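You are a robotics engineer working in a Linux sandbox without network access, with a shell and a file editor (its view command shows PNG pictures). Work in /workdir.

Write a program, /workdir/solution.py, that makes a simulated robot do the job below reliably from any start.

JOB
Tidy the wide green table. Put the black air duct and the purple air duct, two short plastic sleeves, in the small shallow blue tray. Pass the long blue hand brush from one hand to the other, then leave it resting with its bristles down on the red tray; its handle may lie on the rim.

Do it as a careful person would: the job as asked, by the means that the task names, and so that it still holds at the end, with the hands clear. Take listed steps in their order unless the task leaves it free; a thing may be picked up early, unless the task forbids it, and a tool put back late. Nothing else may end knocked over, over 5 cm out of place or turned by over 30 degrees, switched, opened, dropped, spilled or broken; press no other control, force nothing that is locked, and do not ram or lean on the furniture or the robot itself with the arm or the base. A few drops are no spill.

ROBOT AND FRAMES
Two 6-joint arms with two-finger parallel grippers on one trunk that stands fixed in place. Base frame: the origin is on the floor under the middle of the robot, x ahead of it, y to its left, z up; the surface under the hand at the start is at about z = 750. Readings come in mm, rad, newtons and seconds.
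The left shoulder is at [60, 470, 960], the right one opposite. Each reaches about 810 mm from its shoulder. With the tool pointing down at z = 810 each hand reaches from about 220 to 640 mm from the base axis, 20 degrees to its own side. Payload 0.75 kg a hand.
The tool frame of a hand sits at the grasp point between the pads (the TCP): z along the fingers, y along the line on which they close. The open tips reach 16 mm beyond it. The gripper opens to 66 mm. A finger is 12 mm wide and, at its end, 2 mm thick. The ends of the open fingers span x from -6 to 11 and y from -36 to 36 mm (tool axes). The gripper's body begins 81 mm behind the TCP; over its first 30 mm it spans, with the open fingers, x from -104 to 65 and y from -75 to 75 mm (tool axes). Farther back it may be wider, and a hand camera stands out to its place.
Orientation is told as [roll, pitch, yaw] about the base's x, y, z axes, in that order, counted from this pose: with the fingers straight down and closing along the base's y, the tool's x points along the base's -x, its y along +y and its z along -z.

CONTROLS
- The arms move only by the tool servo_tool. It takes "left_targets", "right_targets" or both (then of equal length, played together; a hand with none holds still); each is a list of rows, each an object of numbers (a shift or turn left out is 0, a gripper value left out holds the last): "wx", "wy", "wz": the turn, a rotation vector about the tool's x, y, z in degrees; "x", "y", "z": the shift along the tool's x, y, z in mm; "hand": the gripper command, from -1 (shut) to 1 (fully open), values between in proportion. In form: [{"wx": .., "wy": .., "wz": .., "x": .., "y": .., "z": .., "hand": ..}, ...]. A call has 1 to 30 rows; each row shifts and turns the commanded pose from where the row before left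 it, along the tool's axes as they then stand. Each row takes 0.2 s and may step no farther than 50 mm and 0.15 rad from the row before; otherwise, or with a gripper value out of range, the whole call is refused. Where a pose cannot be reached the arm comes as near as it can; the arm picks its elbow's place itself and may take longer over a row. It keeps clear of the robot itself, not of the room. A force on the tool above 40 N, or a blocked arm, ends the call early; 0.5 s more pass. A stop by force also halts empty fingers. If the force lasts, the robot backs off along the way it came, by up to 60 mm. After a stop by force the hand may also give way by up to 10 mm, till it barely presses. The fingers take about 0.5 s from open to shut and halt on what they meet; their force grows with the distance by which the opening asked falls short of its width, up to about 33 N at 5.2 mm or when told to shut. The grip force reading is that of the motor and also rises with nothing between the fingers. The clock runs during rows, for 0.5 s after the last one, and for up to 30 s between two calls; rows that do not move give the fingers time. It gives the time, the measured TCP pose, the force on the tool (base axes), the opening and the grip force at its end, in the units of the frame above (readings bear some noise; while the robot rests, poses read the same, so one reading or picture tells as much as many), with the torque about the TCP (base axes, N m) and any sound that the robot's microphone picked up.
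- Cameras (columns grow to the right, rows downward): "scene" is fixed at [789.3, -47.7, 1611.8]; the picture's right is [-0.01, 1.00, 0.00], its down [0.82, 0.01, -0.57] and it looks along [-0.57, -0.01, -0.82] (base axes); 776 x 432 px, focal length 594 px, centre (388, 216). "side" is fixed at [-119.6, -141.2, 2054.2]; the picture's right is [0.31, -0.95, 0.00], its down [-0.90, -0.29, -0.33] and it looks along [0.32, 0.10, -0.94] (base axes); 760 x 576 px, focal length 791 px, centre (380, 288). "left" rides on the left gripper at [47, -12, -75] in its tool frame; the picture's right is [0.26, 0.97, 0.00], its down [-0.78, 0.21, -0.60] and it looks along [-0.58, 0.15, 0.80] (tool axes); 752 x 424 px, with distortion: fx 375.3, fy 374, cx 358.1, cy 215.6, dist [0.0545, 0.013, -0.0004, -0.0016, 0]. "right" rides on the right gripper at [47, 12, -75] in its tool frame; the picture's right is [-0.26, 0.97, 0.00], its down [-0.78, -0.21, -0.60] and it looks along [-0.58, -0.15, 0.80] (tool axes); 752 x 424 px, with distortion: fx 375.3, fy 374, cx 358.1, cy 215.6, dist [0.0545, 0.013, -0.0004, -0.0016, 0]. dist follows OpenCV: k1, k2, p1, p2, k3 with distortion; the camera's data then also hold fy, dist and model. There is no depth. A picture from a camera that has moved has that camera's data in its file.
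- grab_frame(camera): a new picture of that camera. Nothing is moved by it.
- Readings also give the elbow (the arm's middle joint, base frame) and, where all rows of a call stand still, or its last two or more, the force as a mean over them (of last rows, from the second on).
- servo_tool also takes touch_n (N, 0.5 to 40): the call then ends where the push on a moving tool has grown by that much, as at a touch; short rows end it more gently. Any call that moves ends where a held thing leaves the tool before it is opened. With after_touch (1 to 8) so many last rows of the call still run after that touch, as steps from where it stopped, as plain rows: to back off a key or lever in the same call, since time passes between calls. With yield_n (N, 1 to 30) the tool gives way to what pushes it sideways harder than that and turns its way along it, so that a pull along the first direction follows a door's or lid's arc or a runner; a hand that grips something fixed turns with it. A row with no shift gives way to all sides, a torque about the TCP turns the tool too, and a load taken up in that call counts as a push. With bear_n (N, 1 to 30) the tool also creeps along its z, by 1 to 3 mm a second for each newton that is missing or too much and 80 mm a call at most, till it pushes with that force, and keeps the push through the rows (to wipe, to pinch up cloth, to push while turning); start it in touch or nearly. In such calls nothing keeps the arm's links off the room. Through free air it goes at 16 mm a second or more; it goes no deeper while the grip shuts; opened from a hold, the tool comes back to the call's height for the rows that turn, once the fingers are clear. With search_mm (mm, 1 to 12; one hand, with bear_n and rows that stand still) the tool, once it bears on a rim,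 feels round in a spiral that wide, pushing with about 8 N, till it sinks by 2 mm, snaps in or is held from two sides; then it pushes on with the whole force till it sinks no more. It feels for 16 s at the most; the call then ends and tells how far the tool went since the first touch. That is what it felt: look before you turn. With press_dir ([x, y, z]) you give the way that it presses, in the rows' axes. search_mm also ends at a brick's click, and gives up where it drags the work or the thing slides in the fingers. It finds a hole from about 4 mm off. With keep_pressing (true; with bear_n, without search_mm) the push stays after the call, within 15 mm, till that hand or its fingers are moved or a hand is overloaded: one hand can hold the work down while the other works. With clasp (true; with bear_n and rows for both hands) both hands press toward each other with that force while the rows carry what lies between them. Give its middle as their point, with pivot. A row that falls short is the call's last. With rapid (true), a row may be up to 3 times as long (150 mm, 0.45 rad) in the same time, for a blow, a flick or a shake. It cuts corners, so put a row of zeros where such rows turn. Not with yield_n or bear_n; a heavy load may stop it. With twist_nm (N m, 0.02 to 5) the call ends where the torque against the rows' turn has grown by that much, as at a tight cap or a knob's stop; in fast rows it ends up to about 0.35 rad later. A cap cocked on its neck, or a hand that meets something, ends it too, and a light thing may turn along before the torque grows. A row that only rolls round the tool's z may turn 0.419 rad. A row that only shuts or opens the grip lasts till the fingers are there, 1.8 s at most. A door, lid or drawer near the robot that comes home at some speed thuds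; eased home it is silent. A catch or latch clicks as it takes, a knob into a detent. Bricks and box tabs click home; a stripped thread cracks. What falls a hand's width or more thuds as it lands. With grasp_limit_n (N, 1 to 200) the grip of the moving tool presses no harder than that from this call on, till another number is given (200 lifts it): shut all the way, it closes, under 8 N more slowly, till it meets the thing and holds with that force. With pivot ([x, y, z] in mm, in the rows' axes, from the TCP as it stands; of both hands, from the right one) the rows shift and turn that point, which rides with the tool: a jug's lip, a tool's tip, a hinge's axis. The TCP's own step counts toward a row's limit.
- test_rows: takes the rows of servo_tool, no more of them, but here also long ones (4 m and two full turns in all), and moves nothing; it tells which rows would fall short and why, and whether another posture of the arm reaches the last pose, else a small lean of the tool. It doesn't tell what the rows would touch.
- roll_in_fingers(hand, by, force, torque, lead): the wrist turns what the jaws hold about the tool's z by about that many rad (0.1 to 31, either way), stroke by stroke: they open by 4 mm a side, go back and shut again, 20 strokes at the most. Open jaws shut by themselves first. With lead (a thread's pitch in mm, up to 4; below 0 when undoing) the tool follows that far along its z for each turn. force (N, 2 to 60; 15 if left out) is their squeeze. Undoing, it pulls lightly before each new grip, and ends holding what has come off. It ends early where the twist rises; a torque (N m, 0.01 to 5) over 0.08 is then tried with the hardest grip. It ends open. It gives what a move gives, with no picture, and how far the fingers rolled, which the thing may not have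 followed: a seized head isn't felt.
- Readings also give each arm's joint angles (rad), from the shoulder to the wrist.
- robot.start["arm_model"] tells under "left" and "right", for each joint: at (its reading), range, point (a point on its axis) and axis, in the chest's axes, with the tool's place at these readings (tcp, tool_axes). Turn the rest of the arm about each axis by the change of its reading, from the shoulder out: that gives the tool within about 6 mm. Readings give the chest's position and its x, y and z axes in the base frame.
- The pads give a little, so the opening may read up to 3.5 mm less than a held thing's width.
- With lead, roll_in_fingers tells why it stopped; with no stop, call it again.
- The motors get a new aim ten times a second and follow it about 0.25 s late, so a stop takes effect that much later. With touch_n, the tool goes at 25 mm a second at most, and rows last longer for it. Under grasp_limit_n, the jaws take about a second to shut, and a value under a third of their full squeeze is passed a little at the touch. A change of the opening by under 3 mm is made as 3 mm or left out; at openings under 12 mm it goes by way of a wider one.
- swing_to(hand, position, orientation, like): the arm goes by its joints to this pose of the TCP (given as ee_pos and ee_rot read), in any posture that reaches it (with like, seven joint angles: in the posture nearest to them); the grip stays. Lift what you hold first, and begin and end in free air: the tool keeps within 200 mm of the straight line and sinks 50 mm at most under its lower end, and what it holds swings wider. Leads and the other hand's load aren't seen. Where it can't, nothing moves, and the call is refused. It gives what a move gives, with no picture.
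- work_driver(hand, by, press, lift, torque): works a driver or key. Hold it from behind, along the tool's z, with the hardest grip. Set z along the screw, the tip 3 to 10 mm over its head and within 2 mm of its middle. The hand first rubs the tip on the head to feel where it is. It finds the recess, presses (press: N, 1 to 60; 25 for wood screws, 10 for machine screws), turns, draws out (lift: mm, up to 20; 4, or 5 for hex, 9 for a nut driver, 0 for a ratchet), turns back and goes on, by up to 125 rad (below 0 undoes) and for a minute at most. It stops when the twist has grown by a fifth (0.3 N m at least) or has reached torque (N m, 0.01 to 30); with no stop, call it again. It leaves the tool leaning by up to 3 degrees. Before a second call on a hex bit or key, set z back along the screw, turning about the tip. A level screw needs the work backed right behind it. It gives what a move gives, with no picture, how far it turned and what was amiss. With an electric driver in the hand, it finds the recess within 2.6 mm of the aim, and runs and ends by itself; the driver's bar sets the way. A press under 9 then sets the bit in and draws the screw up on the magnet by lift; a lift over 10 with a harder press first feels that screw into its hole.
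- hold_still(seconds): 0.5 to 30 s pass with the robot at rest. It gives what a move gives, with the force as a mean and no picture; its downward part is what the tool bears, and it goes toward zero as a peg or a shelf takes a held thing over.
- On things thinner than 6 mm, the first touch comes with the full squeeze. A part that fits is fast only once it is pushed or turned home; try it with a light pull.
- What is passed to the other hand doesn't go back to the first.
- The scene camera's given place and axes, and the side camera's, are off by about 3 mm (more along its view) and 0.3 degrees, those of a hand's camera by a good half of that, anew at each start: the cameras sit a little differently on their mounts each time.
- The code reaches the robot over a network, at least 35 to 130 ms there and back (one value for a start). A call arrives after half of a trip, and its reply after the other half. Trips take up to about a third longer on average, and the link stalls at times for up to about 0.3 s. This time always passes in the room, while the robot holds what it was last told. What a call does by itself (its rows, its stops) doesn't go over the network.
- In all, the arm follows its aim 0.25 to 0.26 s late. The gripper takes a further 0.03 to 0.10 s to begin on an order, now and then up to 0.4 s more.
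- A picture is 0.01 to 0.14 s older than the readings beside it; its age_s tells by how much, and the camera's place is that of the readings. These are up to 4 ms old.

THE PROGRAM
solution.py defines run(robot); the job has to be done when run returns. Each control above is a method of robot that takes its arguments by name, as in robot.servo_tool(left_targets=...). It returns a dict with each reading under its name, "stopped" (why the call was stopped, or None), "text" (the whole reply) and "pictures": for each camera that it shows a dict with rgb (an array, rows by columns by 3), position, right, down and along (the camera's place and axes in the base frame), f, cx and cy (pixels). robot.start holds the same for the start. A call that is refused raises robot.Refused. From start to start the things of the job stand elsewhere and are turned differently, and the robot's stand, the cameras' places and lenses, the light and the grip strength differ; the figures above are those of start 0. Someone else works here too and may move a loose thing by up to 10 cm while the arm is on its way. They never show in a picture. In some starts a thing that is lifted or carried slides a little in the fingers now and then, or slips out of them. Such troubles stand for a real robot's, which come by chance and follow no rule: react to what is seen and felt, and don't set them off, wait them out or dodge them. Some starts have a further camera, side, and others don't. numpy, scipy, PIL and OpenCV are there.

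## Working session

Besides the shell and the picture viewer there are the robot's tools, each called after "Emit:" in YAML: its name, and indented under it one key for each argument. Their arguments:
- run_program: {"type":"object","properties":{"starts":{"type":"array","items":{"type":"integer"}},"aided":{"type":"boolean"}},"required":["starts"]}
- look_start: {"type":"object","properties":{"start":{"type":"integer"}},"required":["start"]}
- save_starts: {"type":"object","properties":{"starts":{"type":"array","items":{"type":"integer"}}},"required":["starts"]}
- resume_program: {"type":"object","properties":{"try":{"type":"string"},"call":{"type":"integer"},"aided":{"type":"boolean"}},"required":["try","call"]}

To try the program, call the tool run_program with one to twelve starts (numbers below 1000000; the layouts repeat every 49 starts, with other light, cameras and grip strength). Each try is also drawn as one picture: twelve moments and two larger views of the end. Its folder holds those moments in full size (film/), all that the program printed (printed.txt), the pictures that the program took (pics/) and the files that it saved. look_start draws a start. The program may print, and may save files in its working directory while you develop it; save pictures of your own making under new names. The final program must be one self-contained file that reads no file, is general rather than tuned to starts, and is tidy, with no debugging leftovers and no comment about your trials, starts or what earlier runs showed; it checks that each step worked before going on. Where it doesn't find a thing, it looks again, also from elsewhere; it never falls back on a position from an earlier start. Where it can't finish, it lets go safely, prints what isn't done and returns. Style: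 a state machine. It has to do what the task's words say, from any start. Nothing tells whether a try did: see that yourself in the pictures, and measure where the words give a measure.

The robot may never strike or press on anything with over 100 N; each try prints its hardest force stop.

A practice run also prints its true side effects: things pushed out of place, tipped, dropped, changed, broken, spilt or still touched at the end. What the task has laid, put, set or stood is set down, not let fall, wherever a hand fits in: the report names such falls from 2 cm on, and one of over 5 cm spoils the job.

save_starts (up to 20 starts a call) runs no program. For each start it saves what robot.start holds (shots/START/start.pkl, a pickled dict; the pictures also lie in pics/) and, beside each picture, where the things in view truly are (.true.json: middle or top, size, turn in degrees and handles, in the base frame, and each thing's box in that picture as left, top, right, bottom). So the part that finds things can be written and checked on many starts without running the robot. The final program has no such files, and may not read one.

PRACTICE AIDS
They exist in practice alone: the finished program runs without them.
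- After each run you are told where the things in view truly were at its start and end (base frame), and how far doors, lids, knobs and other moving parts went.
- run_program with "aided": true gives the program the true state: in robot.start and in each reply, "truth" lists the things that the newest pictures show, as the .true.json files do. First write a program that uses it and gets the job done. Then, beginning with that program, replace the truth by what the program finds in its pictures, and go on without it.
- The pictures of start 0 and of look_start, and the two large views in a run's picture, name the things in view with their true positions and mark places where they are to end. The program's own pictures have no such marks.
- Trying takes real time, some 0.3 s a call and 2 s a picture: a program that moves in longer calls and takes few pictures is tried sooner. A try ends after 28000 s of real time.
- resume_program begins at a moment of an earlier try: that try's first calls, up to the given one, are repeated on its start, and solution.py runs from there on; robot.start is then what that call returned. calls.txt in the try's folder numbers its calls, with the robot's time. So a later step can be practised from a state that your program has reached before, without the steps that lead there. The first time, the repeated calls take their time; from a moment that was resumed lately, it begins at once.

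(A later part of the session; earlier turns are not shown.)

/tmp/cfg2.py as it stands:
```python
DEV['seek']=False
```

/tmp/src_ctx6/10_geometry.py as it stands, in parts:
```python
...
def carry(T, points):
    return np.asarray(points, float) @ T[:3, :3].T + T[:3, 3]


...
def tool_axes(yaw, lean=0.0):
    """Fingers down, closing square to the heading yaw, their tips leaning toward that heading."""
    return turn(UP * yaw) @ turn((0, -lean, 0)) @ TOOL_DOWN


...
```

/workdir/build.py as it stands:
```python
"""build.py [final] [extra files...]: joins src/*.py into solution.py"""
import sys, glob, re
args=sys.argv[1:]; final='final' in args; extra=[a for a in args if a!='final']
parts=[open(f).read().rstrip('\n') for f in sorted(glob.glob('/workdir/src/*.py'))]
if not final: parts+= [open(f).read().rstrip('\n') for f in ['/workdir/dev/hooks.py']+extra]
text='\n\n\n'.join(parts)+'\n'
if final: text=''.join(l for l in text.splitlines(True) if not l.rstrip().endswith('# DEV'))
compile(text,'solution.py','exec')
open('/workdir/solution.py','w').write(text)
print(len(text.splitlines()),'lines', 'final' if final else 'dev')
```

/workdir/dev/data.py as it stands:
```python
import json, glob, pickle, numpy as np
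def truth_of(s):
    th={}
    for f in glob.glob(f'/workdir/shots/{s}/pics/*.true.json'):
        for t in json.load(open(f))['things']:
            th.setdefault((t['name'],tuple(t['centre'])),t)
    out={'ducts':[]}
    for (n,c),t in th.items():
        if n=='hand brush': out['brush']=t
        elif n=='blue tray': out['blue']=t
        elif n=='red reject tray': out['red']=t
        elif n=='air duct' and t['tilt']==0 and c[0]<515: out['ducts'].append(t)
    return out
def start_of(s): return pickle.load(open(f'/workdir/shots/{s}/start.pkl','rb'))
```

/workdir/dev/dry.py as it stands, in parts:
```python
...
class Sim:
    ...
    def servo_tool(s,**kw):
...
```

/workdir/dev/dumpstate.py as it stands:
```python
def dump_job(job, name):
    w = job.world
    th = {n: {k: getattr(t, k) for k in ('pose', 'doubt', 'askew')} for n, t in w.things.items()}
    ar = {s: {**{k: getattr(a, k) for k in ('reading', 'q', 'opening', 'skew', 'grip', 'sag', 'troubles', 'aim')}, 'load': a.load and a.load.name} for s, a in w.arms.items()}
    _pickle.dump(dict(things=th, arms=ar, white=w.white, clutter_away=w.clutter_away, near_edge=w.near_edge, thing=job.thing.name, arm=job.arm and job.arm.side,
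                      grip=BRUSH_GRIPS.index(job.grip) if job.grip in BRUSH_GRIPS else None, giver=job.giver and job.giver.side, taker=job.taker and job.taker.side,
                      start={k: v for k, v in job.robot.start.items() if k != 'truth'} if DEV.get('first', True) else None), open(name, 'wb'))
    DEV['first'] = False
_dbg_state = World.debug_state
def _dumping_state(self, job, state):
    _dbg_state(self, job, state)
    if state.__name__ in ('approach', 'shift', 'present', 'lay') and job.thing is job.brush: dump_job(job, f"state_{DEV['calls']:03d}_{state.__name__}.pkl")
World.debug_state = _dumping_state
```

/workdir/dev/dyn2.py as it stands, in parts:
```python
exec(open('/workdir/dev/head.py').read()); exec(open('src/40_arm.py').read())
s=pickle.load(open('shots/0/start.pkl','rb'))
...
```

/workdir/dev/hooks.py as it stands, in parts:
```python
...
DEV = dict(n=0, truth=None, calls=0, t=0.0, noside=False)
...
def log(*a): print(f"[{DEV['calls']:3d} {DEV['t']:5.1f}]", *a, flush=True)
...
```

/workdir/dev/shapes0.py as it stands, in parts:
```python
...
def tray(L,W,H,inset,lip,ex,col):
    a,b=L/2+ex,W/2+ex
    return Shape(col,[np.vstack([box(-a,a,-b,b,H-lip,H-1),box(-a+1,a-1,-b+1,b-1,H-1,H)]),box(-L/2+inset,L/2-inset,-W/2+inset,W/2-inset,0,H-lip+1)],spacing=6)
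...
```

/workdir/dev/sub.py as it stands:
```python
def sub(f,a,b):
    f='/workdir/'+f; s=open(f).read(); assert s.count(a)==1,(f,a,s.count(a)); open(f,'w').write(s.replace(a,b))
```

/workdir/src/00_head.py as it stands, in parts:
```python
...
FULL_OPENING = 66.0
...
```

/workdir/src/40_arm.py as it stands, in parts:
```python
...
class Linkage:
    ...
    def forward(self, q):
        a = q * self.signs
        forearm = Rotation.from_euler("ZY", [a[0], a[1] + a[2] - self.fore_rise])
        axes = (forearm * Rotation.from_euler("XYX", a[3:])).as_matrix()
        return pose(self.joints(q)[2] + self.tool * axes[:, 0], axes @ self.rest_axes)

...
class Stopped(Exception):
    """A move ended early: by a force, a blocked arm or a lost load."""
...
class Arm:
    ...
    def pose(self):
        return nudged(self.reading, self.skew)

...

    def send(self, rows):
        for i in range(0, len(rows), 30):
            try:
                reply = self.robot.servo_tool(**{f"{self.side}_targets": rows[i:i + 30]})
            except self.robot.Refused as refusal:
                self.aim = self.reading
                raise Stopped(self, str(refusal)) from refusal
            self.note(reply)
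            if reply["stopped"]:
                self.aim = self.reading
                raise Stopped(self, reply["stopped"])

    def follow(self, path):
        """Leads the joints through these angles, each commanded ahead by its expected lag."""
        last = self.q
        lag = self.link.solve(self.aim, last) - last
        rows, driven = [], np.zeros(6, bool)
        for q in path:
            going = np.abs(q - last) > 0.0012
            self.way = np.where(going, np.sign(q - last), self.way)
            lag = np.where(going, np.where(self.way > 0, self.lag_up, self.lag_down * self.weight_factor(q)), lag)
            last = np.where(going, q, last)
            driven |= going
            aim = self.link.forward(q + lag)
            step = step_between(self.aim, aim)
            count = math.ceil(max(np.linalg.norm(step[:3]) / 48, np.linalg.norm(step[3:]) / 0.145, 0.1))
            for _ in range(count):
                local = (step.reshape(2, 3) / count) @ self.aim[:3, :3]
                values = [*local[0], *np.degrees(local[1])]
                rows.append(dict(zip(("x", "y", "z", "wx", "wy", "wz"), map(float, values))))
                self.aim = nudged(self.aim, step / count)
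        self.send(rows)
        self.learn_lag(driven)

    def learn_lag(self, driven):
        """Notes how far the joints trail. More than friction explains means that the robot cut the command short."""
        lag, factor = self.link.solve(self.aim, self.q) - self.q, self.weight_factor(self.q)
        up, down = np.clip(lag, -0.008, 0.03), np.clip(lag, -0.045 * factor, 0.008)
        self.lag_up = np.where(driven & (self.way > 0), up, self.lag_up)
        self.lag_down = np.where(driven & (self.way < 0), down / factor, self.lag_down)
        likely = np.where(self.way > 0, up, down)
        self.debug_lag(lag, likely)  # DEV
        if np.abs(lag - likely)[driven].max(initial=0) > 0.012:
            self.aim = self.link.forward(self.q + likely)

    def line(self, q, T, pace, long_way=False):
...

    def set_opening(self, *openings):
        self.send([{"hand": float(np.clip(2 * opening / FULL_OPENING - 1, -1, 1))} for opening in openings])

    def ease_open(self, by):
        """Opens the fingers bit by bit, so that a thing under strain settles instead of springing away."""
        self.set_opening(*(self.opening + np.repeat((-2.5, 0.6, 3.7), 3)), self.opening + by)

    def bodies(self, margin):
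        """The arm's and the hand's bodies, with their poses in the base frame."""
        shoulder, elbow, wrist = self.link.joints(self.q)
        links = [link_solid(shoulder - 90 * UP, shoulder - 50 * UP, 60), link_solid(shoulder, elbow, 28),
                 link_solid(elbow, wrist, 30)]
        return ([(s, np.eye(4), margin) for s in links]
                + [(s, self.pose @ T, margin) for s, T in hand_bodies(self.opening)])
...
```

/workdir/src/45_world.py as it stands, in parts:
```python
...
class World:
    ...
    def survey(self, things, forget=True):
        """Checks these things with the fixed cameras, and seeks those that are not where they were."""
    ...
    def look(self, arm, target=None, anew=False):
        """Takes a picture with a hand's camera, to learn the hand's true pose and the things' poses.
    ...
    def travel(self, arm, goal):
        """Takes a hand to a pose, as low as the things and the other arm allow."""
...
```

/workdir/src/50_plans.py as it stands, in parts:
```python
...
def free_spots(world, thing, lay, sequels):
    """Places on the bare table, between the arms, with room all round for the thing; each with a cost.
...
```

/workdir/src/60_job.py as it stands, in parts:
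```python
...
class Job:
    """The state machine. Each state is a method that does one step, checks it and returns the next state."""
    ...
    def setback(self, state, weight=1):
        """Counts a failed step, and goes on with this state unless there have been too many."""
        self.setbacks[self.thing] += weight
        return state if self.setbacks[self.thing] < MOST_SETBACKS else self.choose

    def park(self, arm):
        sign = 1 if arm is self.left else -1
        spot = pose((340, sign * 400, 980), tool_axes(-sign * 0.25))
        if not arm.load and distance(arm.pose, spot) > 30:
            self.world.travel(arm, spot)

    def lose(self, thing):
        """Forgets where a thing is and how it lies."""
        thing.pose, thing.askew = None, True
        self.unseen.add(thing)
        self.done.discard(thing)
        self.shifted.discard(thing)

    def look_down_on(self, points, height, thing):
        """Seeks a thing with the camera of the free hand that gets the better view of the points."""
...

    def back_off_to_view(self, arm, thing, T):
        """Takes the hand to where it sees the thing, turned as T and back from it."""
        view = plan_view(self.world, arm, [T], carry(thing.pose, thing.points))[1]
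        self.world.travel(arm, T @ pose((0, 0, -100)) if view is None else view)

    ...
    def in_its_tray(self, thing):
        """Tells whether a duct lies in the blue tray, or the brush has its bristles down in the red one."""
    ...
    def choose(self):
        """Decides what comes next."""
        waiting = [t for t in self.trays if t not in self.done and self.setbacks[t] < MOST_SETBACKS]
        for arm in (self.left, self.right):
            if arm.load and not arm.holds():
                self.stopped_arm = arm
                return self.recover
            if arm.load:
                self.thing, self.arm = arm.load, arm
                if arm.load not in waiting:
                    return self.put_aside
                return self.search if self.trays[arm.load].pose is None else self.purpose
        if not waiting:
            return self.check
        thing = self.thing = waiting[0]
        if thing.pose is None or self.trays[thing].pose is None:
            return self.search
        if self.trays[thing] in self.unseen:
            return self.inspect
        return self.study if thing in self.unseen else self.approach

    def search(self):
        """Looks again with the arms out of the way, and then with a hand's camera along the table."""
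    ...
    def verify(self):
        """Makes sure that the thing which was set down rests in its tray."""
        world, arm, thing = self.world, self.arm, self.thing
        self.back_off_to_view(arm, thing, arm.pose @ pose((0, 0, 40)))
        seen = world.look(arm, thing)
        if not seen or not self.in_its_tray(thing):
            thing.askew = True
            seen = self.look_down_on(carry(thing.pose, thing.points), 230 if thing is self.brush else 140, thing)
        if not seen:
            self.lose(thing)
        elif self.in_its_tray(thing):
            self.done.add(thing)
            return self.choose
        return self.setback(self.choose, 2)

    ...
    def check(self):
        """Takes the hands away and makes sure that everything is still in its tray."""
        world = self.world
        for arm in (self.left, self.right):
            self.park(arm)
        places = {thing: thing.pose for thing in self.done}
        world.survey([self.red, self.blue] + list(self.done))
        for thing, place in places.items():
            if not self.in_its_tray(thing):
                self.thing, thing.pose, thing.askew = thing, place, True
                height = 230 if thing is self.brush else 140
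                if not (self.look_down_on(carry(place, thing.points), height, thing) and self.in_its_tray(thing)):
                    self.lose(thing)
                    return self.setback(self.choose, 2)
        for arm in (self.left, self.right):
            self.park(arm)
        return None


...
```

```bash
cd /workdir && python3 - <<'E'
import glob,re,numpy as np
for f in sorted(glob.glob('runs/*/log.txt')):
    L=open(f).read().splitlines()
    for i,l in enumerate(L):
        if '] lag ' in l:
            v=[np.array(eval(x)) for x in re.findall(r'\[[-\d,]+\]',l)]
            if len(v)<2: continue
            d=v[0]-v[1]
            if np.abs(d).max()>20:
                st=[x for x in L[:i] if '==' in x][-1].split('==')[1].split()[:2]
                print(f[5:-8], l[:95], st, '| prev:', L[i-1][12:50])
E
```

```text
016_start32 [131 196.0] lag left [-3,-4,44,12,-32,-13] [-3,-4,8,8,-8,-8] [-1,-1,-1,-1,1,1] ['recover', 'brush'] | prev: == recover brush left -97f40F open 38.
018_start553 [108 142.2] lag right [3,55,10,-17,-16,17] [3,30,10,-8,-16,8] [1,1,1,1,-1,-1] ['lay', 'brush'] | prev: pic 43  r[375,-210,906]sk[-3,-0,2][-3,
019_start16 [245 448.9] lag right [18,43,14,-7,-3,29] [18,30,14,-7,-3,8] [1,1,1,1,-1,-1] ['pick', 'brush'] | prev: == pick brush right 41r30Nr45 open 43.
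019_start16 [246 449.7] lag right [26,52,10,-22,6,38] [26,30,10,-22,6,30] [1,1,1,-1,1,1] ['pick', 'brush'] | prev: lag right [18,43,14,-7,-3,29] [18,30,1
021_start803 [ 26  29.5] lag left [3,51,8,-22,-6,15] [3,30,8,-22,-6,15] [-1,1,1,-1,-1,1] ['stow', 'black'] | prev: TRAY blue tray [8,-9,0]
021_start803 [ 28  33.2] lag left [1,-13,-66,-67,97,73] [1,-13,-8,-45,30,30] [-1,-1,1,-1,1,1] ['stow', 'black'] | prev: lag left [3,51,8,-22,-6,15] [3,30,8,-2
021_start803 [ 31  36.7] lag left [11,16,11,15,-4,-34] [11,16,8,8,-4,-8] [1,1,-1,-1,-1,1] ['approach', 'purple'] | prev: route left room 40 from [406,266,875] 
022_start1204 [ 72  90.8] lag left [2,9,17,51,-11,-46] [2,9,17,30,-11,-45] [1,1,1,1,-1,-1] ['pick', 'brush'] | prev: == pick brush left -77f40F open 57.3 6
023_start16 [105 326.7] lag left [-18,63,-86,-23,-5,-11] [-18,30,-45,-23,-5,-11] [-1,1,-1,-1,-1,-1] ['pick', 'brush'] | prev: lag left [-12,45,-56,-13,6,-3] [-12,30
023_start16 [106 327.5] lag left [-23,63,-88,-26,-7,-23] [-23,30,-45,-26,-7,-23] [-1,1,-1,-1,-1,-1] ['pick', 'brush'] | prev: lag left [-18,63,-86,-23,-5,-11] [-18,
023_start16 [107 328.3] lag left [-26,59,-85,-24,-8,-33] [-26,30,-45,-24,-8,-33] [-1,1,-1,-1,-1,-1] ['pick', 'brush'] | prev: lag left [-23,63,-88,-26,-7,-23] [-23,
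023_start16 [109 329.7] lag left [-38,111,-127,-74,42,37] [-38,30,-45,-45,30,30] [-1,1,-1,-1,1,1] ['pick', 'brush'] | prev: pic 41  l[449,-103,829]sk[-4,-0,-3][-1
023_start16 [110 330.5] lag left [-50,110,-126,-95,62,43] [-45,30,-45,-45,30,30] [-1,1,-1,-1,1,1] ['pick', 'brush'] | prev: lag left [-38,111,-127,-74,42,37] [-38
023_start16 [111 331.4] lag left [-56,111,-132,-79,54,30] [-45,30,-45,-45,30,30] [-1,1,-1,-1,1,1] ['pick', 'brush'] | prev: lag left [-50,110,-126,-95,62,43] [-45
023_start16 [112 332.2] lag left [-56,113,-138,-70,54,19] [-45,30,-45,-45,30,19] [-1,1,-1,-1,1,1] ['pick', 'brush'] | prev: lag left [-56,111,-132,-79,54,30] [-45
023_start16 [113 334.2] lag left [-14,-7,-28,-46,52,27] [-8,-7,-8,-8,30,27] [1,-1,1,1,1,1] ['pick', 'brush'] | prev: lag left [-56,113,-138,-70,54,19] [-45
023_start16 [114 360.9] lag left [-24,-23,6,-16,24,33] [-8,-23,6,-8,8,8] [1,-1,1,1,-1,-1] ['approach', 'brush'] | prev: route left room 23 from [383,-76,906] 
027_start2833 [ 73 100.6] lag left [14,100,-21,-9,-8,24] [14,30,-21,-9,-8,24] [1,1,-1,-1,-1,1] ['pick', 'brush'] | prev: TRAY red reject tray [1,-5,-1]
027_start2833 [ 74 101.4] lag left [20,99,-40,24,-18,-4] [20,30,-40,24,-18,-4] [1,1,-1,1,-1,-1] ['pick', 'brush'] | prev: lag left [14,100,-21,-9,-8,24] [14,30,
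027_start2833 [ 75 102.2] lag left [27,99,-59,37,-28,-9] [27,30,-45,30,-28,-9] [1,1,-1,1,-1,-1] ['pick', 'brush'] | prev: lag left [20,99,-40,24,-18,-4] [20,30,
027_start2833 [ 76 103.2] lag left [33,98,-63,42,-38,-15] [30,30,-45,30,-38,-15] [1,1,-1,1,-1,-1] ['pick', 'brush'] | prev: lag left [27,99,-59,37,-28,-9] [27,30,
027_start2833 [ 78 104.7] lag left [45,88,38,41,-86,-29] [30,30,30,30,-45,-29] [1,1,1,1,-1,-1] ['pick', 'brush'] | prev: pic 27  l[216,-103,847]sk[2,4,-5][2,-0
027_start2833 [ 79 105.5] lag left [44,88,38,41,-94,-43] [30,30,30,30,-45,-43] [1,1,1,1,-1,-1] ['pick', 'brush'] | prev: lag left [45,88,38,41,-86,-29] [30,30,
027_start2833 [ 80 106.4] lag left [45,88,37,38,-92,-53] [30,30,30,30,-45,-45] [1,1,1,1,-1,-1] ['pick', 'brush'] | prev: lag left [44,88,38,41,-94,-43] [30,30,
027_start2833 [ 81 107.2] lag left [45,88,38,38,-92,-56] [30,30,30,30,-45,-45] [1,1,1,1,-1,-1] ['pick', 'brush'] | prev: lag left [45,88,37,38,-92,-53] [30,30,
027_start2833 [ 82 109.1] lag left [21,-63,42,36,-47,-45] [8,-60,30,8,-8,-8] [-1,-1,1,-1,1,1] ['pick', 'brush'] | prev: TRAY red reject tray [-7,14,-5]
027_start2833 [165 274.6] lag right [-25,58,14,12,-18,-11] [-25,30,14,12,-18,-11] [-1,1,1,1,-1,-1] ['pick', 'brush'] | prev: lag right [-16,30,14,23,-12,-11] [-16,
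027_start2833 [185 317.1] lag right [-59,32,45,42,-71,16] [-45,30,30,30,-45,16] [-1,1,1,1,-1,1] ['pick', 'brush'] | prev: pic 71  r[309,-117,844]sk[-3,-2,-7][0,
027_start2833 [186 317.9] lag right [-78,31,75,44,-95,35] [-45,30,30,30,-45,30] [-1,1,1,1,-1,1] ['pick', 'brush'] | prev: lag right [-59,32,45,42,-71,16] [-45,3
027_start2833 [187 318.8] lag right [-78,31,74,44,-95,49] [-45,30,30,30,-45,30] [-1,1,1,1,-1,1] ['pick', 'brush'] | prev: lag right [-78,31,75,44,-95,35] [-45,3
027_start2833 [188 319.6] lag right [-78,32,71,45,-92,48] [-45,30,30,30,-45,30] [-1,1,1,1,-1,1] ['pick', 'brush'] | prev: lag right [-78,31,74,44,-95,49] [-45,3
028_start2980 [ 75 111.3] lag left [11,56,40,-14,-0,5] [11,30,30,-14,-0,5] [1,1,1,-1,-1,1] ['pick', 'brush'] | prev: lag left [8,42,23,-4,-8,-5] [8,30,8,-4
028_start2980 [ 89 162.1] lag right [42,-41,42,-49,-42,56] [30,-41,30,-45,-42,30] [1,-1,1,-1,-1,1] ['pull', 'brush'] | prev: == pull brush right 114r0Nr12 open 38.
028_start2980 [ 90 162.9] lag right [47,-48,44,-66,-66,54] [30,-48,30,-45,-45,30] [1,-1,1,-1,-1,1] ['pull', 'brush'] | prev: lag right [42,-41,42,-49,-42,56] [30,-
028_start2980 [ 91 163.7] lag right [47,-54,44,-66,-70,54] [30,-54,30,-45,-45,30] [1,-1,1,-1,-1,1] ['pull', 'brush'] | prev: lag right [47,-48,44,-66,-66,54] [30,-
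028_start2980 [ 92 164.5] lag right [47,-61,44,-66,-70,54] [30,-57,30,-45,-45,30] [1,-1,1,-1,-1,1] ['pull', 'brush'] | prev: lag right [47,-54,44,-66,-70,54] [30,-
028_start2980 [ 93 165.3] lag right [47,-73,41,-66,-57,53] [30,-57,30,-45,-45,30] [1,-1,1,-1,-1,1] ['pull', 'brush'] | prev: lag right [47,-61,44,-66,-70,54] [30,-
028_start2980 [ 95 168.8] lag right [26,-70,23,-45,-49,25] [8,-58,8,-45,-8,8] [-1,-1,-1,-1,1,-1] ['pull', 'brush'] | prev: lag right [47,-73,41,-66,-57,53] [30,-
037_start3434 [129 175.1] lag left [-5,-14,-87,-36,107,47] [-5,-14,-8,-8,8,8] [-1,-1,1,1,-1,-1] ['lay', 'brush'] | prev: TRAY red reject tray [-5,18,0]
037_start3434 [133 180.9] lag left [23,-4,-21,-51,15,45] [8,-4,-21,-45,15,8] [-1,-1,-1,-1,1,-1] ['verify', 'brush'] | prev: TRAY red reject tray [-9,516,0]
037_start3434 [144 201.8] lag left [24,27,-29,-35,17,21] [8,27,-29,-8,17,21] [-1,1,-1,1,1,1] ['study', 'brush'] | prev: route left room 40 from [342,402,985] 
```

```bash
cd /workdir && cat dev/dry.py; sed -n 1,175p src/10_geometry.py | grep -n "def \|^class " 
```

```text
"""kinematic dry run: perfect eyes, no friction; reports the least true clearances. usage: dry.py seeds [-v]"""
import sys, glob, time, copy
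sys.path.insert(0,'/workdir/dev')
for f in sorted(glob.glob('/workdir/src/*.py')): exec(compile(open(f).read(), f, 'exec'))
from data import *
V='-v' in sys.argv
def I(v): return '[' + ','.join(f'{x:.0f}' for x in v) + ']'
def desc(g):
    if g is None: return 'None'
    z=g.pose[:3,2]
    if not g.end: return f"l{np.degrees(np.arccos(-z[2])):.0f}"
    fl='F' if g.pose[0,0]*(1 if g.end=='front' else -1)>0 else 'N'
    return f"{g.pose[0,3]:.0f}{g.end[0]}{np.degrees(np.arcsin(abs(z[0]))):.0f}{fl}"+(f"r{np.degrees(np.arctan2(z[1],-z[2])):.0f}" if abs(z[1])>.01 else '')
for n in 'debug debug_seek debug_miss'.split(): setattr(World,n,lambda *a:None)
Arm.debug_lag=lambda *a:None
World.debug_plans=lambda s,p: V and print('  plans',[f"{a.side}:{c:.1f} {desc(g)}" for c,g,a in p])
World.debug_route=lambda s,a,r: V and print(f'  route {a.side} room {r[0]:.0f}',I(r[1][:3,3]),I(r[3][:3,3]))
World.debug_clear=lambda s,a,w,h: S.seq.append('CLEAR'+I(w*h))
def dstate(s,job,st):
    S.state=st.__name__
    if S.state!='choose': S.seq.append(S.state[:4]+(f'({job.arm.side[0]}{desc(job.grip)})' if S.state in('present','lay','shift','pull') else ''))
    if V: print('==',S.state,job.thing.name,job.arm and job.arm.side,desc(job.grip))
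    if S.move and S.state==S.move[1] and job.thing.name==S.move[2]: S.someone(S.move[0]); S.move=None
World.debug_state=dstate
class Sim:
    class Refused(Exception): pass
    def __init__(s, layout, rng):
        s.start=start_of(layout); s.rng=rng; s.seq=[]; s.state=''; s.move=None; s.worst={}; s.rows=0
        s.reply={k:v for k,v in s.start.items() if k!='pictures'}
    def grab_frame(s,camera): return s.start
    def hold_still(s,seconds): return s.reply
    def someone(s,name):
        w=s.w; t=w.things[name]
        for _ in range(200):
            T=nudged(t.pose,np.r_[heading(s.rng.uniform(0,7))*s.rng.uniform(35,100),0,0,s.rng.uniform(-.3,.3)])
            p=carry(T,t.points)
            inner=[o for o in w.resting() if t.size and not o.size and t.inset(carry(o.pose,o.middle))>0]
            bodies=[(b,o.pose,0) for o in w.resting() if o is not t and o not in inner for b in o.shape.solids]+[(PLATFORM,np.eye(4),0)]
            hands=[b for a in w.arms.values() for b in a.bodies(0)]
            if gap(p,bodies+hands)>3 and w.clutter_gap(p)>3 and p[p[:,2]<TABLE_Z+5,0].min()>s.edge and T[1,3]<420:
                w.relocate(t,T); s.seq.append(f'<{name}{I(T[:2,3])}>'); return
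    def servo_tool(s,**kw):
        side='left' if 'left_targets' in kw else 'right'; arm=s.w.arms[side]; T=tool_pose(s.reply,side); q=arm.q
        for r in kw[side+'_targets']:
            s.rows+=1
            if 'hand' in r:
                o=(r['hand']+1)*FULL_OPENING/2
                s.reply[side+'_grip_width']=o if o>1 else s.job.grip.width; continue
            step=np.array([r[k] for k in 'x y z wx wy wz'.split()]); assert np.linalg.norm(step[:3])<=50 and np.linalg.norm(step[3:])<=8.6
            n=max(1,int(max(np.linalg.norm(step[:3]),3*np.linalg.norm(step[3:]))/10))
            for k in range(1,n+1):
                P=T@pose(step[:3]*k/n,turn(np.radians(step[3:])*k/n)); s.check(arm,P)
            T=P; q=arm.link.solve(T,q)
            s.low('spare',arm.link.spare(T)-10); s.low('play',arm.link.play(q)*200)
        s.reply[side+'_ee_pos']=T[:3,3]; s.reply[side+'_ee_rot']=Rotation.from_matrix(T[:3,:3]@TOOL_DOWN).as_euler('xyz')
        Q=np.zeros(7); Q[arm.link.used]=q; s.reply[side+'_joint angles']=Q
        return s.reply
    def low(s,key,v):
        key=f'{s.state[:4]}:{key}'
        if v<s.worst.get(key,99): s.worst[key]=v
    def check(s,arm,T):
        w=s.w; hand=carry(T,hand_points(arm.opening)); other=w.other(arm)
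        load=carry(T@arm.grip,arm.load.points) if arm.load else None
        for t in w.resting():
            b=[(x,t.pose,0) for x in t.obstacle]
            if not (t is s.job.thing and s.state in('pick','stow','lay','shift','pull')): s.low('hand-'+t.name[:5],gap(hand,b))
            if load is not None and not (t is s.job.trays[arm.load] and s.state in('stow','lay')): s.low('load-'+t.name[:5],gap(load,b)+2)
        pts=hand if load is None else np.vstack([hand,load])
        s.low('platform',gap(pts,[(PLATFORM,np.eye(4),0)])); s.low('clutter',w.clutter_gap(pts)+3)
        s.low('other',gap(hand if other.load else pts,other.bodies(0))); s.low('table',hand[:,2].min()-TABLE_Z+2)
        if other.load and s.state!='take_over': s.low('otherload',gap(hand,[(x,other.pose@other.grip,0) for x in other.load.obstacle]))
def perfect(w):
    def look(arm,target=None,anew=False):
        for a in w.arms.values():
            if a.load: a.load.pose=a.pose@a.grip
        return True
    w.look=look; w.survey=lambda *a,**k: look(None)
def dry(seed,setup=None):
    global S
    rng=np.random.default_rng(seed); layout=seed%49
    S=Sim(layout,rng); job=S.job=Job(S); w=S.w=job.world
    for a in w.arms.values(): a.lag_up=a.lag_up*0; a.lag_down=a.lag_down*0
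    import os
    f=f'/tmp/dry_{layout}.pkl'
    if not os.path.exists(f):
        w.survey(list(w.things.values())); pickle.dump(({n:t.pose for n,t in w.things.items()},w.white,w.clutter_away),open(f,'wb'))
    poses,w.white,w.clutter_away=pickle.load(open(f,'rb'))
    for n,T in poses.items(): w.things[n].pose=T
    perfect(w)
    for t in w.things.values(): S.__dict__.setdefault('orig',{})[t.name]=t.pose
    S.edge=min(carry(t.pose,t.points[t.points[:,2]<5])[:,0].min() for t in w.things.values())-12
    if seed>=49:
        S.move=[('black duct','approach','black duct'),('purple duct','approach','purple duct'),('black duct','approach','black duct'),('purple duct','approach','purple duct'),('brush','approach','brush'),('brush','approach','brush'),
                ('red tray','approach','brush'),('blue tray','stow','black duct'),('blue tray','approach','purple duct'),('red tray','lay','brush')][rng.integers(10)]
    if setup: setup(S)
    import io,contextlib
    t0=time.time(); out=io.StringIO()
    with contextlib.redirect_stdout(sys.stdout if V else out): job.run()
    bad={k:round(v) for k,v in S.worst.items() if v<(-2.5 if k[-5:] in ('red t','blue ') else 2)}
    seq=' '.join(S.seq).replace('appr pick stow veri','D').replace('surv insp ','').replace(' veri chec','')
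    ok=len(job.done)==3
    if bad or not ok or 'shif' in seq or '-a' in sys.argv: print(seed,f'L{layout}','ok' if ok else 'FAIL',f'{time.time()-t0:.0f}s',seq,bad,flush=True)
if __name__=='__main__':
    for seed in eval(sys.argv[1]):
        try: dry(seed)
        except Exception:
            import traceback; print(seed,'CRASH',traceback.format_exc()[-600:],flush=True)
10:def pose(place=(0, 0, 0), axes=None):
18:def inverse(T):
22:def carry(T, points):
26:def turn(vector):
30:def turn_of(axes):
34:def shifted(T, by):
38:def nudged(T, step):
43:def step_between(A, B):
48:def offset(A, B, lever):
54:def unit(v):
59:def heading(yaw):
63:def yaw_of(T):
67:def wrap(angle, period=2 * math.pi):
71:def short_of(value, wanted, scale):
76:def standing(x, y, yaw=0.0, z=TABLE_Z):
80:def tool_axes(yaw, lean=0.0):
85:def box(x0, x1, y0, y1, z0, z1):
89:def ring(radius, z, count=32):
94:class Solid:
97:    def __init__(self, corners):
104:    def depth(self, points):
111:    def entry(self, eye, points, grow=0.0):
125:    def surface(self, spacing):
134:    def edge_samples(self, spacing):
150:class Shape:
153:    def __init__(self, colour, coloured, plain=(), spacing=4.0):
160:    def outline(self, eye):
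```

```bash
cd /workdir && cat > /tmp/probe.py <<'E'
def _run(robot):
    job = Job(robot); w = job.world; job.survey()
    arm = job.left; job.park(job.right)
    duct = job.ducts[0]
    spots = free_spots(w, duct, np.eye(4), [])
    x, y = spots[0][1][:2, 3]
    arm.set_opening(0.0)
    w.travel(arm, pose((x, y, 790), tool_axes(0.0)))
    total = 0
    def step(dz):
        r = robot.servo_tool(left_targets=[dict(z=float(dz))])
        log('step', dz, 'z', r['left_ee_pos'], np.degrees(r['left_ee_rot']), 'F', r['left_ft_force'], r['stopped'])
        return r
    step(1)
    for dz in [8] * 7:
        r = step(dz); total += dz
        if r['stopped']: break
    r = robot.servo_tool(left_targets=[dict(hand=-0.5)] * 4); log('fingers', r['left_ee_pos'], r['left_ft_force'], r['left_grip_width'], r['time_s'])
    step(-total / 2); step(-total / 2); step(-5); step(5)
E
python3 build.py /tmp/cfg2.py /tmp/probe.py
```

```text
2219 lines dev
```

Emit:
run_program:
  starts: [3434]
  aided: true

```text
start 3434: the program ran to its end; ended at 9 s after 3 calls; force stops 0; side effects: none; picture: runs/041_start3434/film.png
truly, at the start (base frame, mm): air duct middle [269.0, 145.0, 763.0], turned 136.0 degrees; blue tray middle [337.0, 260.0, 764.0], turned -171.0 degrees; air duct middle [440.0, 51.0, 763.0], turned 60.0 degrees; hand brush middle [277.0, -348.0, 789.0], turned 87.0 degrees; red reject tray middle [425.0, -250.0, 785.0], turned -90.0 degrees; fan power button middle [526.0, 145.0, 773.0], slid to -0.0 (shut 0.0, open 2.0); fan housing middle [545.0, 141.0, 774.0], turned -90.0 degrees; fan power button middle [520.0, -114.0, 773.0], slid to -0.0 (shut 0.0, open 2.0); battery cell middle [545.0, 97.0, 768.0], turned -90.0 degrees; motor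 lead middle [573.0, 211.0, 789.0]; fan housing middle [539.0, -120.0, 774.0], turned -95.0 degrees; cell spring middle [533.0, -196.0, 764.0], slid to -0.0 (shut 0.0, open 3.0); handle cover middle [548.0, 286.0, 760.0], turned -6.0 degrees; impeller middle [622.0, 205.0, 789.0], turned -90.0 degrees; handle cover middle [551.0, 286.0, 754.0], turned -3.0 degrees; handle cover middle [554.0, 288.0, 757.0], turned 7.0 degrees
truly, at the end (base frame, mm): air duct middle [269.0, 145.0, 763.0], turned 136.0 degrees; blue tray middle [337.0, 260.0, 764.0], turned -171.0 degrees; air duct middle [440.0, 51.0, 763.0], turned 60.0 degrees; hand brush middle [277.0, -348.0, 789.0], turned 87.0 degrees; red reject tray middle [425.0, -250.0, 785.0], turned -90.0 degrees; trim ring middle [550.0, -358.0, 816.0], turned -90.0 degrees; air duct middle [550.0, -356.0, 799.0], turned -90.0 degrees; fan power button middle [531.0, -406.0, 773.0], slid to -0.0 (shut 0.0, open 2.0); impeller middle [550.0, -356.0, 797.0], turned -90.0 degrees; handle cover middle [550.0, -447.0, 781.0], turned -90.0 degrees; hand fan middle [550.0, -410.0, 774.0], turned -90.0 degrees; fan power button middle [526.0, 145.0, 773.0], slid to -0.0 (shut 0.0, open 2.0); fan housing middle [545.0, 141.0, 774.0], turned -90.0 degrees; battery cell middle [545.0, 97.0, 768.0], turned -90.0 degrees; trim ring middle [645.0, -358.0, 816.0], turned -90.0 degrees; fan power button middle [625.0, -406.0, 773.0], slid to -0.0 (shut 0.0, open 2.0)
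truly, parts that move: fan power button slides from 0 (shut) to 2 (open) mm: -0 at the start, -0 to -0 on the way, -0 at the end; cell spring slides from 0 (shut) to 3 (open) mm: -0 at the start, -0 to -0 on the way, -0 at the end

  File "solution.py", line 2166, in run
    try: _run(Logged(robot))
         ~~~~^^^^^^^^^^^^^^^
  File "solution.py", line 2206, in _run
    x, y = spots[0][1][:2, 3]
           ~~~~~^^^
IndexError: list index out of range
```

```bash
cd /workdir && sed -i 's/    spots = free_spots.*//; s/    x, y = spots.*/    x, y = 340, 20/' /tmp/probe.py && python3 build.py /tmp/cfg2.py /tmp/probe.py
```

```text
2219 lines dev
```

Emit:
run_program:
  starts: [3434]
  aided: true

```text
start 3434: the program ran to its end; ended at 22 s after 17 calls; force stops 1, the hardest at 40 N; side effects: none; picture: runs/042_start3434/film.png
truly, at the start (base frame, mm): air duct middle [269.0, 145.0, 763.0], turned 136.0 degrees; blue tray middle [337.0, 260.0, 764.0], turned -171.0 degrees; air duct middle [440.0, 51.0, 763.0], turned 60.0 degrees; hand brush middle [277.0, -348.0, 789.0], turned 87.0 degrees; red reject tray middle [425.0, -250.0, 785.0], turned -90.0 degrees; fan power button middle [526.0, 145.0, 773.0], slid to -0.0 (shut 0.0, open 2.0); fan housing middle [545.0, 141.0, 774.0], turned -90.0 degrees; fan power button middle [520.0, -114.0, 773.0], slid to -0.0 (shut 0.0, open 2.0); battery cell middle [545.0, 97.0, 768.0], turned -90.0 degrees; motor lead middle [573.0, 211.0, 789.0]; fan housing middle [539.0, -120.0, 774.0], turned -95.0 degrees; cell spring middle [533.0, -196.0, 764.0], slid to -0.0 (shut 0.0, open 3.0); handle cover middle [548.0, 286.0, 760.0], turned -6.0 degrees; impeller middle [622.0, 205.0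, 789.0], turned -90.0 degrees; handle cover middle [551.0, 286.0, 754.0], turned -3.0 degrees; handle cover middle [554.0, 288.0, 757.0], turned 7.0 degrees
truly, at the end (base frame, mm): air duct middle [269.0, 145.0, 763.0], turned 136.0 degrees; blue tray middle [337.0, 260.0, 764.0], turned -171.0 degrees; air duct middle [440.0, 51.0, 763.0], turned 60.0 degrees; hand brush middle [277.0, -348.0, 789.0], turned 87.0 degrees; red reject tray middle [425.0, -250.0, 785.0], turned -90.0 degrees; battery cell middle [545.0, 97.0, 768.0], turned -90.0 degrees; fan power button middle [526.0, 145.0, 773.0], slid to -0.0 (shut 0.0, open 2.0); fan housing middle [539.0, -120.0, 774.0], turned -95.0 degrees; fan housing middle [545.0, 141.0, 774.0], turned -90.0 degrees; trim ring middle [550.0, -358.0, 816.0], turned -90.0 degrees; fan power button middle [531.0, -406.0, 773.0], slid to -0.0 (shut 0.0, open 2.0); air duct middle [550.0, -356.0, 799.0], turned -90.0 degrees; impeller middle [550.0, -356.0, 797.0], turned -90.0 degrees; handle cover middle [550.0, -447.0, 781.0], turned -90.0 degrees; hand fan middle [550.0, -410.0, 774.0], turned -90.0 degrees; cell spring middle [533.0, -196.0, 764.0], slid to -0.0 (shut 0.0, open 3.0)
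truly, parts that move: fan power button slides from 0 (shut) to 2 (open) mm: -0 at the start, -0 to -0 on the way, -0 at the end; cell spring slides from 0 (shut) to 3 (open) mm: -0 at the start, -0 to -0 on the way, -0 at the end; motor shaft turns from 0 (shut) to 360 (open) degrees: 0 at the start, 0 to 0 on the way, 0 at the end

[ 12  17.0] STOP servo_tool stopped in row 1 (left hand): the force on the tool passed its limit at 40 N (the 
[ 17  22.2] step 5 z [339.6, 23.3, 803.3] [ 1.1  0.6 -0.2] F [-0.7, 2.4, -5.2] None
```

```bash
cd /workdir && cat runs/042_start3434/log.txt | cut -c1-330
```

```text
[  2   0.0] route right room 40 from [326,-136,1052] to [340,-400,980] 7
[  4   9.3] route left room 25 from [328,133,1030] to [340,20,790] 7
[  6  12.1] step 1 z [341.6, 20.3, 789.6] [0.1 0.  0. ] F [-9.7, 17.1, 3.8] None
[  7  12.9] step 8 z [341.5, 19.0, 782.5] [ 0.  -0.1  0.1] F [-8.3, 13.9, 4.1] None
[  8  13.7] step 8 z [341.4, 18.7, 774.5] [ 0.  -0.1  0. ] F [-7.6, 12.5, 4.7] None
[  9  14.5] step 8 z [342.1, 17.8, 767.6] [-0.2 -0.2  0. ] F [-4.2, 7.9, 5.1] None
[ 10  15.3] step 8 z [342.2, 17.7, 767.5] [-0.3 -0.2  0. ] F [-8.2, 16.0, 17.5] None
[ 11  16.1] step 8 z [342.4, 17.4, 767.4] [-0.3 -0.3 -0.1] F [-12.3, 22.0, 26.8] None
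[ 12  17.0] NOTE servo_tool 1 stops so far: 1, the hardest at 40 N
[ 12  17.0] NOTE servo_tool 1 stopped in row 1 (left hand): the force on the tool passed its limit at 40 N (the readings are from after the stop); the commanded pose is now the measured one
[ 12  17.0] STOP servo_tool stopped in row 1 (left hand): the force on the tool passed its limit at 40 N (the readings are from after the stop); the commanded pose is now the measured one | time_s: 17.0 / left_ee_pos: [343.0, 17.4, 767.7] / left_ee_rot: [-0.007, -0.006, -0.004] / left_ft_force: [4.9, -7.9, 0.7] / left_torque: [0
[ 12  17.0] step 8 z [343.0, 17.4, 767.7] [-0.4 -0.3 -0.2] F [4.9, -7.9, 0.7] stopped in row 1 (left hand): the force on the tool passed its limit at 40 N (the readings are from after the stop); the commanded pose is now the measured one
[ 13  19.0] NOTE servo_tool 4 stops so far: 1, the hardest at 40 N
[ 13  19.0] fingers [343.0, 17.8, 767.7] [1.8, -2.7, 1.5] 15.9 19.0
[ 14  19.8] NOTE servo_tool 1 stops so far: 1, the hardest at 40 N
[ 14  19.8] step -24.0 z [341.0, 21.2, 775.5] [ 0.6  0.3 -0.2] F [10.1, -15.6, -8.3] None
[ 15  20.6] NOTE servo_tool 1 stops so far: 1, the hardest at 40 N
[ 15  20.6] step -24.0 z [339.6, 23.6, 797.7] [ 1.1  0.6 -0.2] F [-0.4, 1.0, -8.7] None
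[ 16  21.4] NOTE servo_tool 1 stops so far: 1, the hardest at 40 N
[ 16  21.4] step -5 z [339.3, 23.8, 802.9] [ 1.2  0.7 -0.2] F [-1.0, 0.7, -7.8] None
[ 17  22.2] NOTE servo_tool 1 stops so far: 1, the hardest at 40 N
[ 17  22.2] step 5 z [339.6, 23.3, 803.3] [ 1.1  0.6 -0.2] F [-0.7, 2.4, -5.2] None
```

```bash
cd /workdir && for d in runs/038_start3434 runs/039_start3434; do ls $d; cat $d/printed.txt | cut -c1-700 | head -30; done; grep -rh "out of reach" runs/*/printed.txt runs/*/log.txt | cut -c1-600 | sort | uniq -c | head
```

```text
calls.txt
film
film.png
printed.txt
solution.py
time_s: 173.1
left_ee_pos: [373.4, -131.3, 839.8]
left_ee_rot: [-0.04, -0.721, -1.127]
left_ft_force: [0.8, -2.8, 0.6]
left_mean force: [-0.82, 0.71, 1.12]
left_torque: [0.44, 0.16, -0.06]
left_grip_width: 21.9
left_finger_force: 14.1
left_joint angles: [1.066, 0.885, 0.0, 1.079, 0.18, 0.468, -0.208]
left_elbow: [189.9, 234.1, 1104.0]
left hand out of reach, approached as far as the arm can: row 1 (row 1: the arm can't take that pose from this posture; short by 0.0 mm and 0.052 rad)
right_ee_pos: [336.6, -399.4, 977.8]
right_ee_rot: [0.044, 0.023, 0.244]
right_ft_force: [6.2, 2.2, -1.0]
right_mean force: [6.79, 1.97, -0.99]
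right_torque: [0.04, 0.15, -0.04]
right_grip_width: 57.7
right_finger_force: 0.1
right_joint angles: [0.22, -0.185, 0.0, 2.054, 0.045, 1.297, -0.037]
right_elbow: [63.1, -469.1, 1265.9]
left joints allow a turn about the tool's z of: [2.793, -3.142]
chest position: [-
calls.txt
film
film.png
printed.txt
solution.py
start 170.2 [372.9, -129.9, 839.8] [-0.049, -0.709, -1.124] 21.4 [1.065, 0.883, 0.0, 1.073, 0.187, 0.489, -0.211] None [] []
[[-3.05433, 3.05433], [-1.81514, 1.22173], [0.0, 0.0], [0.03491, 3.10669], [-3.05433, 3.05433], [-1.8326, 2.19911], [-3.05433, 3.05433]]
zero 171.4 [373.1, -130.1, 839.7] [-0.049, -0.71, -1.124] 21.4 [1.065, 0.885, 0.0, 1.073, 0.188, 0.485, -0.213] None [] []
zero 172.6 [373.2, -130.3, 839.7] [-0.049, -0.712, -1.124] 21.4 [1.065, 0.885, 0.0, 1.073, 0.188, 0.483, -0.213] None [] []
hand 174.2 [372.7, -130.3, 840.0] [-0.053, -0.711, -1.122] 21.9 [1.063, 0.885, 0.0, 1.072, 0.195, 0.487, -0.218] None [] []
hand 176.1 [372.6, -130.8, 840.7] [-0.051, -0.711, -1.127] 22.1 [1.065, 0.885, 0.0, 1.07, 0.197, 0.489, -0.223] None [] []
hand 177.5 [372.2, -130.6, 840.3] [-0.051, -0.705, -1.129] 35.9 [1.065, 0.885, 0.0, 1.07, 0.195, 0.496, -0.223] None [] []
back 178.7 [364.1, -111.0, 839.9] [-0.042, -0.684, -1.131] 35.9 [1.063, 0.815, 0.0, 1.197, 0.195, 0.457, -0.23] None [] []
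      1 left hand out of reach, approached as far as the arm can: row 1 (row 1: the arm can't take that pose from this posture; short by 0.0 mm and 0.052 rad)
```

```bash
cd /workdir && cat > /tmp/p17.py <<'E'
import sys; sys.path.insert(0,'/workdir/dev')
from sub import sub
sub('src/40_arm.py','''    def send(self, rows):
        for i in range(0, len(rows), 30):
''','''    def send(self, rows):
        """Plays the rows; tells whether the arm could follow them all."""
        for i in range(0, len(rows), 30):
''')
sub('src/40_arm.py','''            if reply["stopped"]:
                self.aim = self.reading
                raise Stopped(self, reply["stopped"])
''','''            if reply["stopped"] or "out of reach" in reply["text"]:
                self.aim = self.reading
                if reply["stopped"]:
                    raise Stopped(self, reply["stopped"])
                return False
        return True
''')
sub('src/40_arm.py','''            except self.robot.Refused as refusal:
                self.aim = self.reading
''','''            except self.robot.Refused as refusal:
                self.aim = self.reading
''')
sub('src/40_arm.py','''        self.send(rows)
        self.learn_lag(driven)
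''','''        if not self.send(rows):
            raise Stopped(self, "out of reach")
        self.learn_lag(driven)
''')
sub('src/40_arm.py','''        """Notes how far the joints trail. More than friction explains means that the robot cut the command short."""
''','''        """Notes how far the joints trail, as far as friction can explain it."""
''')
sub('src/40_arm.py','''        likely = np.where(self.way > 0, up, down)
        self.debug_lag(lag, likely)  # DEV
        if np.abs(lag - likely)[driven].max(initial=0) > 0.012:
            self.aim = self.link.forward(self.q + likely)
''','''        self.debug_lag(lag, np.where(driven, np.where(self.way > 0, up, down), lag))  # DEV
''')
sub('src/40_arm.py','''    def set_opening(self, *openings):
        self.send([{"hand": float(np.clip(2 * opening / FULL_OPENING - 1, -1, 1))} for opening in openings])

    def ease_open(self, by):
        """Opens the fingers bit by bit, so that a thing under strain settles instead of springing away."""
        self.set_opening(*(self.opening + np.repeat((-2.5, 0.6, 3.7), 3)), self.opening + by)
''','''    def set_opening(self, *openings):
        """Takes the fingers through these openings; where that is cut short, straight to the last."""
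        rows = [{"hand": float(np.clip(2 * opening / FULL_OPENING - 1, -1, 1))} for opening in openings]
        if not self.send(rows):
            self.send(rows[-1:])

    def ease_open(self, by):
        """Opens the fingers bit by bit, so that a thing under strain settles instead of springing away."""
        shut = self.opening
        self.set_opening(*(shut + np.repeat((-2.5, 0.6, 3.7), 3)), shut + by)
        if self.opening < shut + 4:
            raise Stopped(self, "the fingers stay shut")
''')
sub('src/60_job.py','''    def back_off_to_view(self''','''    def look_over(self, thing):
        """Looks closely from above at a thing that may lie in any way; tells whether it is there."""
        thing.askew = True
        return self.look_down_on(carry(thing.pose, thing.points), 230 if thing is self.brush else 140, thing)

    def back_off_to_view(self''')
sub('src/60_job.py','''        if self.trays[thing] in self.unseen:
            return self.inspect
''','''        if self.trays[thing] in self.unseen:
            return self.inspect
        if self.in_its_tray(thing) and (self.taker or thing is not self.brush):
            return self.confirm
''')
sub('src/60_job.py','''        thing = self.thing
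        place = thing.pose
        if self.look_down_on(carry(place, thing.points), 230 if thing is self.brush else 140, thing):
            self.unseen.discard(thing)
''','''        thing, place = self.thing, self.thing.pose
        if self.look_over(thing):
            self.unseen.discard(thing)
''')
sub('src/60_job.py','''        seen = world.look(arm, thing)
        if not seen or not self.in_its_tray(thing):
            thing.askew = True
            seen = self.look_down_on(carry(thing.pose, thing.points), 230 if thing is self.brush else 140, thing)
        if not seen:
            self.lose(thing)
        elif self.in_its_tray(thing):
''','''        if not (world.look(arm, thing) and self.in_its_tray(thing)):
            return self.confirm
        self.done.add(thing)
        return self.choose

    def confirm(self):
        """Looks from above whether the thing does rest in its tray."""
        thing = self.thing
        if not self.look_over(thing):
            self.lose(thing)
        elif self.in_its_tray(thing):
''')
sub('src/60_job.py','''        for thing, place in places.items():
            if not self.in_its_tray(thing):
                self.thing, thing.pose, thing.askew = thing, place, True
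                height = 230 if thing is self.brush else 140
                if not (self.look_down_on(carry(place, thing.points), height, thing) and self.in_its_tray(thing)):
                    self.lose(thing)
                    return self.setback(self.choose, 2)
        for arm in (self.left, self.right):
            self.park(arm)
        return None
''','''        doubtful = [thing for thing in places if not self.in_its_tray(thing)]
        for thing in doubtful:
            thing.pose = places[thing]
        for thing in doubtful:
            if not (self.look_over(thing) and self.in_its_tray(thing)):
                self.thing = thing
                self.lose(thing)
                return self.setback(self.choose, 2)
        for arm in (self.left, self.right):
            self.park(arm)
        return None
''')
E
python3 /tmp/p17.py && python3 build.py /tmp/cfg2.py dev/dumpstate.py && ls dev /tmp/*.py | tr '\n' ' '; sed -n 67,84p src/10_geometry.py
```

```text
2232 lines dev
/tmp/cfg.py /tmp/cfg2.py /tmp/exp1.py /tmp/exp2.py /tmp/exp3.py /tmp/exp4.py /tmp/exp5.py /tmp/lay.py /tmp/p1.py /tmp/p10.py /tmp/p11.py /tmp/p12.py /tmp/p13.py /tmp/p14.py /tmp/p15.py /tmp/p16.py /tmp/p17.py /tmp/p2.py /tmp/p3.py /tmp/p4.py /tmp/p5.py /tmp/p6.py /tmp/p7.py /tmp/p8.py /tmp/p9.py /tmp/probe.py /tmp/solution_final_v1.py /tmp/t1.py  dev: P.pkl a.txt b.txt base.py brushonly.py c1.png cal1.pkl cal1.py cal2.py calls.sh colstat.py crop.png crops.py data.py drop.py dry.py dumpstate.py dyn1.py dyn2.py finger.py finger2.py gaps.py head.py hooks.py loadstate.py m1.png m2.png mont.py search_0.pkl search_25.pkl shapes0.py sub.py t.py t_plan.py t_search.py t_search_rep.py t_survey.py table.py unused.py watchpull.py def wrap(angle, period=2 * math.pi):
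    return (angle + period / 2) % period - period / 2


def short_of(value, wanted, scale):
    """A cost that grows as a value falls short of what is wanted."""
    return (np.maximum(wanted - value, 0.0) / scale) ** 2


def standing(x, y, yaw=0.0, z=TABLE_Z):
    return pose((x, y, z), turn(UP * yaw))


def tool_axes(yaw, lean=0.0):
    """Fingers down, closing square to the heading yaw, their tips leaning toward that heading."""
    return turn(UP * yaw) @ turn((0, -lean, 0)) @ TOOL_DOWN
```

```bash
cd /workdir && cat dev/loadstate.py; cat /tmp/lay.py | head -40
```

```text
import sys, glob, time, pickle
for f in sorted(glob.glob('/workdir/src/*.py')): exec(compile(open(f).read(), f, 'exec'))
np.set_printoptions(precision=1, suppress=True, linewidth=170)
def I(v): return '[' + ','.join(f'{x:.0f}' for x in v) + ']'
def desc(g):
    if g is None: return 'None'
    z=g.pose[:3,2]
    if not g.end: return f"l{np.degrees(np.arccos(-z[2])):.0f}"
    fl='F' if g.pose[0,0]*(1 if g.end=='front' else -1)>0 else 'N'
    return f"{g.pose[0,3]:.0f}{g.end[0]}{np.degrees(np.arcsin(abs(z[0]))):.0f}{fl}"+(f"r{np.degrees(np.arctan2(z[1],-z[2])):.0f}" if abs(z[1])>.01 else '')
for n in 'debug debug_seek debug_route debug_clear debug_state debug_miss'.split(): setattr(World,n,lambda *a:None)
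World.debug_plans=lambda s,p: print('  plans',[f"{a.side}:{c:.1f} {desc(g)}" for c,g,a in p])
def load(path):
    import os
    d=pickle.load(open(path,'rb'))
    start=d['start'] or pickle.load(open(sorted(glob.glob(os.path.dirname(path)+'/state_*.pkl'))[0],'rb'))['start']
    class R: pass
    r=R(); r.start=start
    job=Job(r); w=job.world
    for n,t in d['things'].items(): w.things[n].__dict__.update(t)
    for s,a in d['arms'].items(): w.arms[s].__dict__.update(a); w.arms[s].load=a['load'] and w.things[a['load']]
    w.white,w.clutter_away,w.near_edge=d['white'],d['clutter_away'],d['near_edge']
    job.thing=w.things[d['thing']]; job.arm=d['arm'] and w.arms[d['arm']]; job.grip=None if d['grip'] is None else BRUSH_GRIPS[d['grip']]
    job.giver=d['giver'] and w.arms[d['giver']]; job.taker=d['taker'] and w.arms[d['taker']]
    return job,w
import sys; sys.argv=['x','[]']; sys.path.insert(0,'/workdir/dev')
exec(open('/workdir/dev/t_plan.py').read())
w=world_of(0); L=w.arms['left']; w.things['blue tray'].pose=standing(350,300)
gs=[Grip((x,0,52),tool_axes(0,math.radians(l))@HALF_TURN,HEAD_WIDTH,0,'front') for x in (-115,-105,-95,-85,-75) for l in (35,40,45,50,55)]
gs+=[Grip((x,0,52),tool_axes(0,math.radians(l)),HEAD_WIDTH,0,'front') for x in (-115,-95,-75) for l in (40,50,55)]
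gs+=[Grip(handle_axis(x),tool_axes(math.pi,math.radians(l)),24,0,'rear') for x,l in((40,30),(45,35),(50,39),(55,43))]
gs+=[Grip((5,0,52),tool_axes(math.pi,math.radians(l))@r,HEAD_WIDTH,0,'rear') for l in(22,27) for r in (np.eye(3),HALF_TURN)]
for t in ((425,-200),(475,-200),(375,-250),(425,-250),(475,-300)):
    w.things['red tray'].pose=standing(*t,math.pi/2); out=[]
    for g in gs:
        c,T=plan_rest(w,L,g.pose,g.width)
        if T is not None: out.append((c+((g.pose[0,3]+35)/48)**4*(g.width>30),f"{desc(g)} c{c:.0f} sp{L.link.spare(T@g.pose):.0f} rm{gap(carry(T@g.pose,hand_points(g.width+14)),w.obstacles(w.things['brush'])):.0f}"))
    print(t,' | '.join(s for _,s in sorted(out)[:7]))
```

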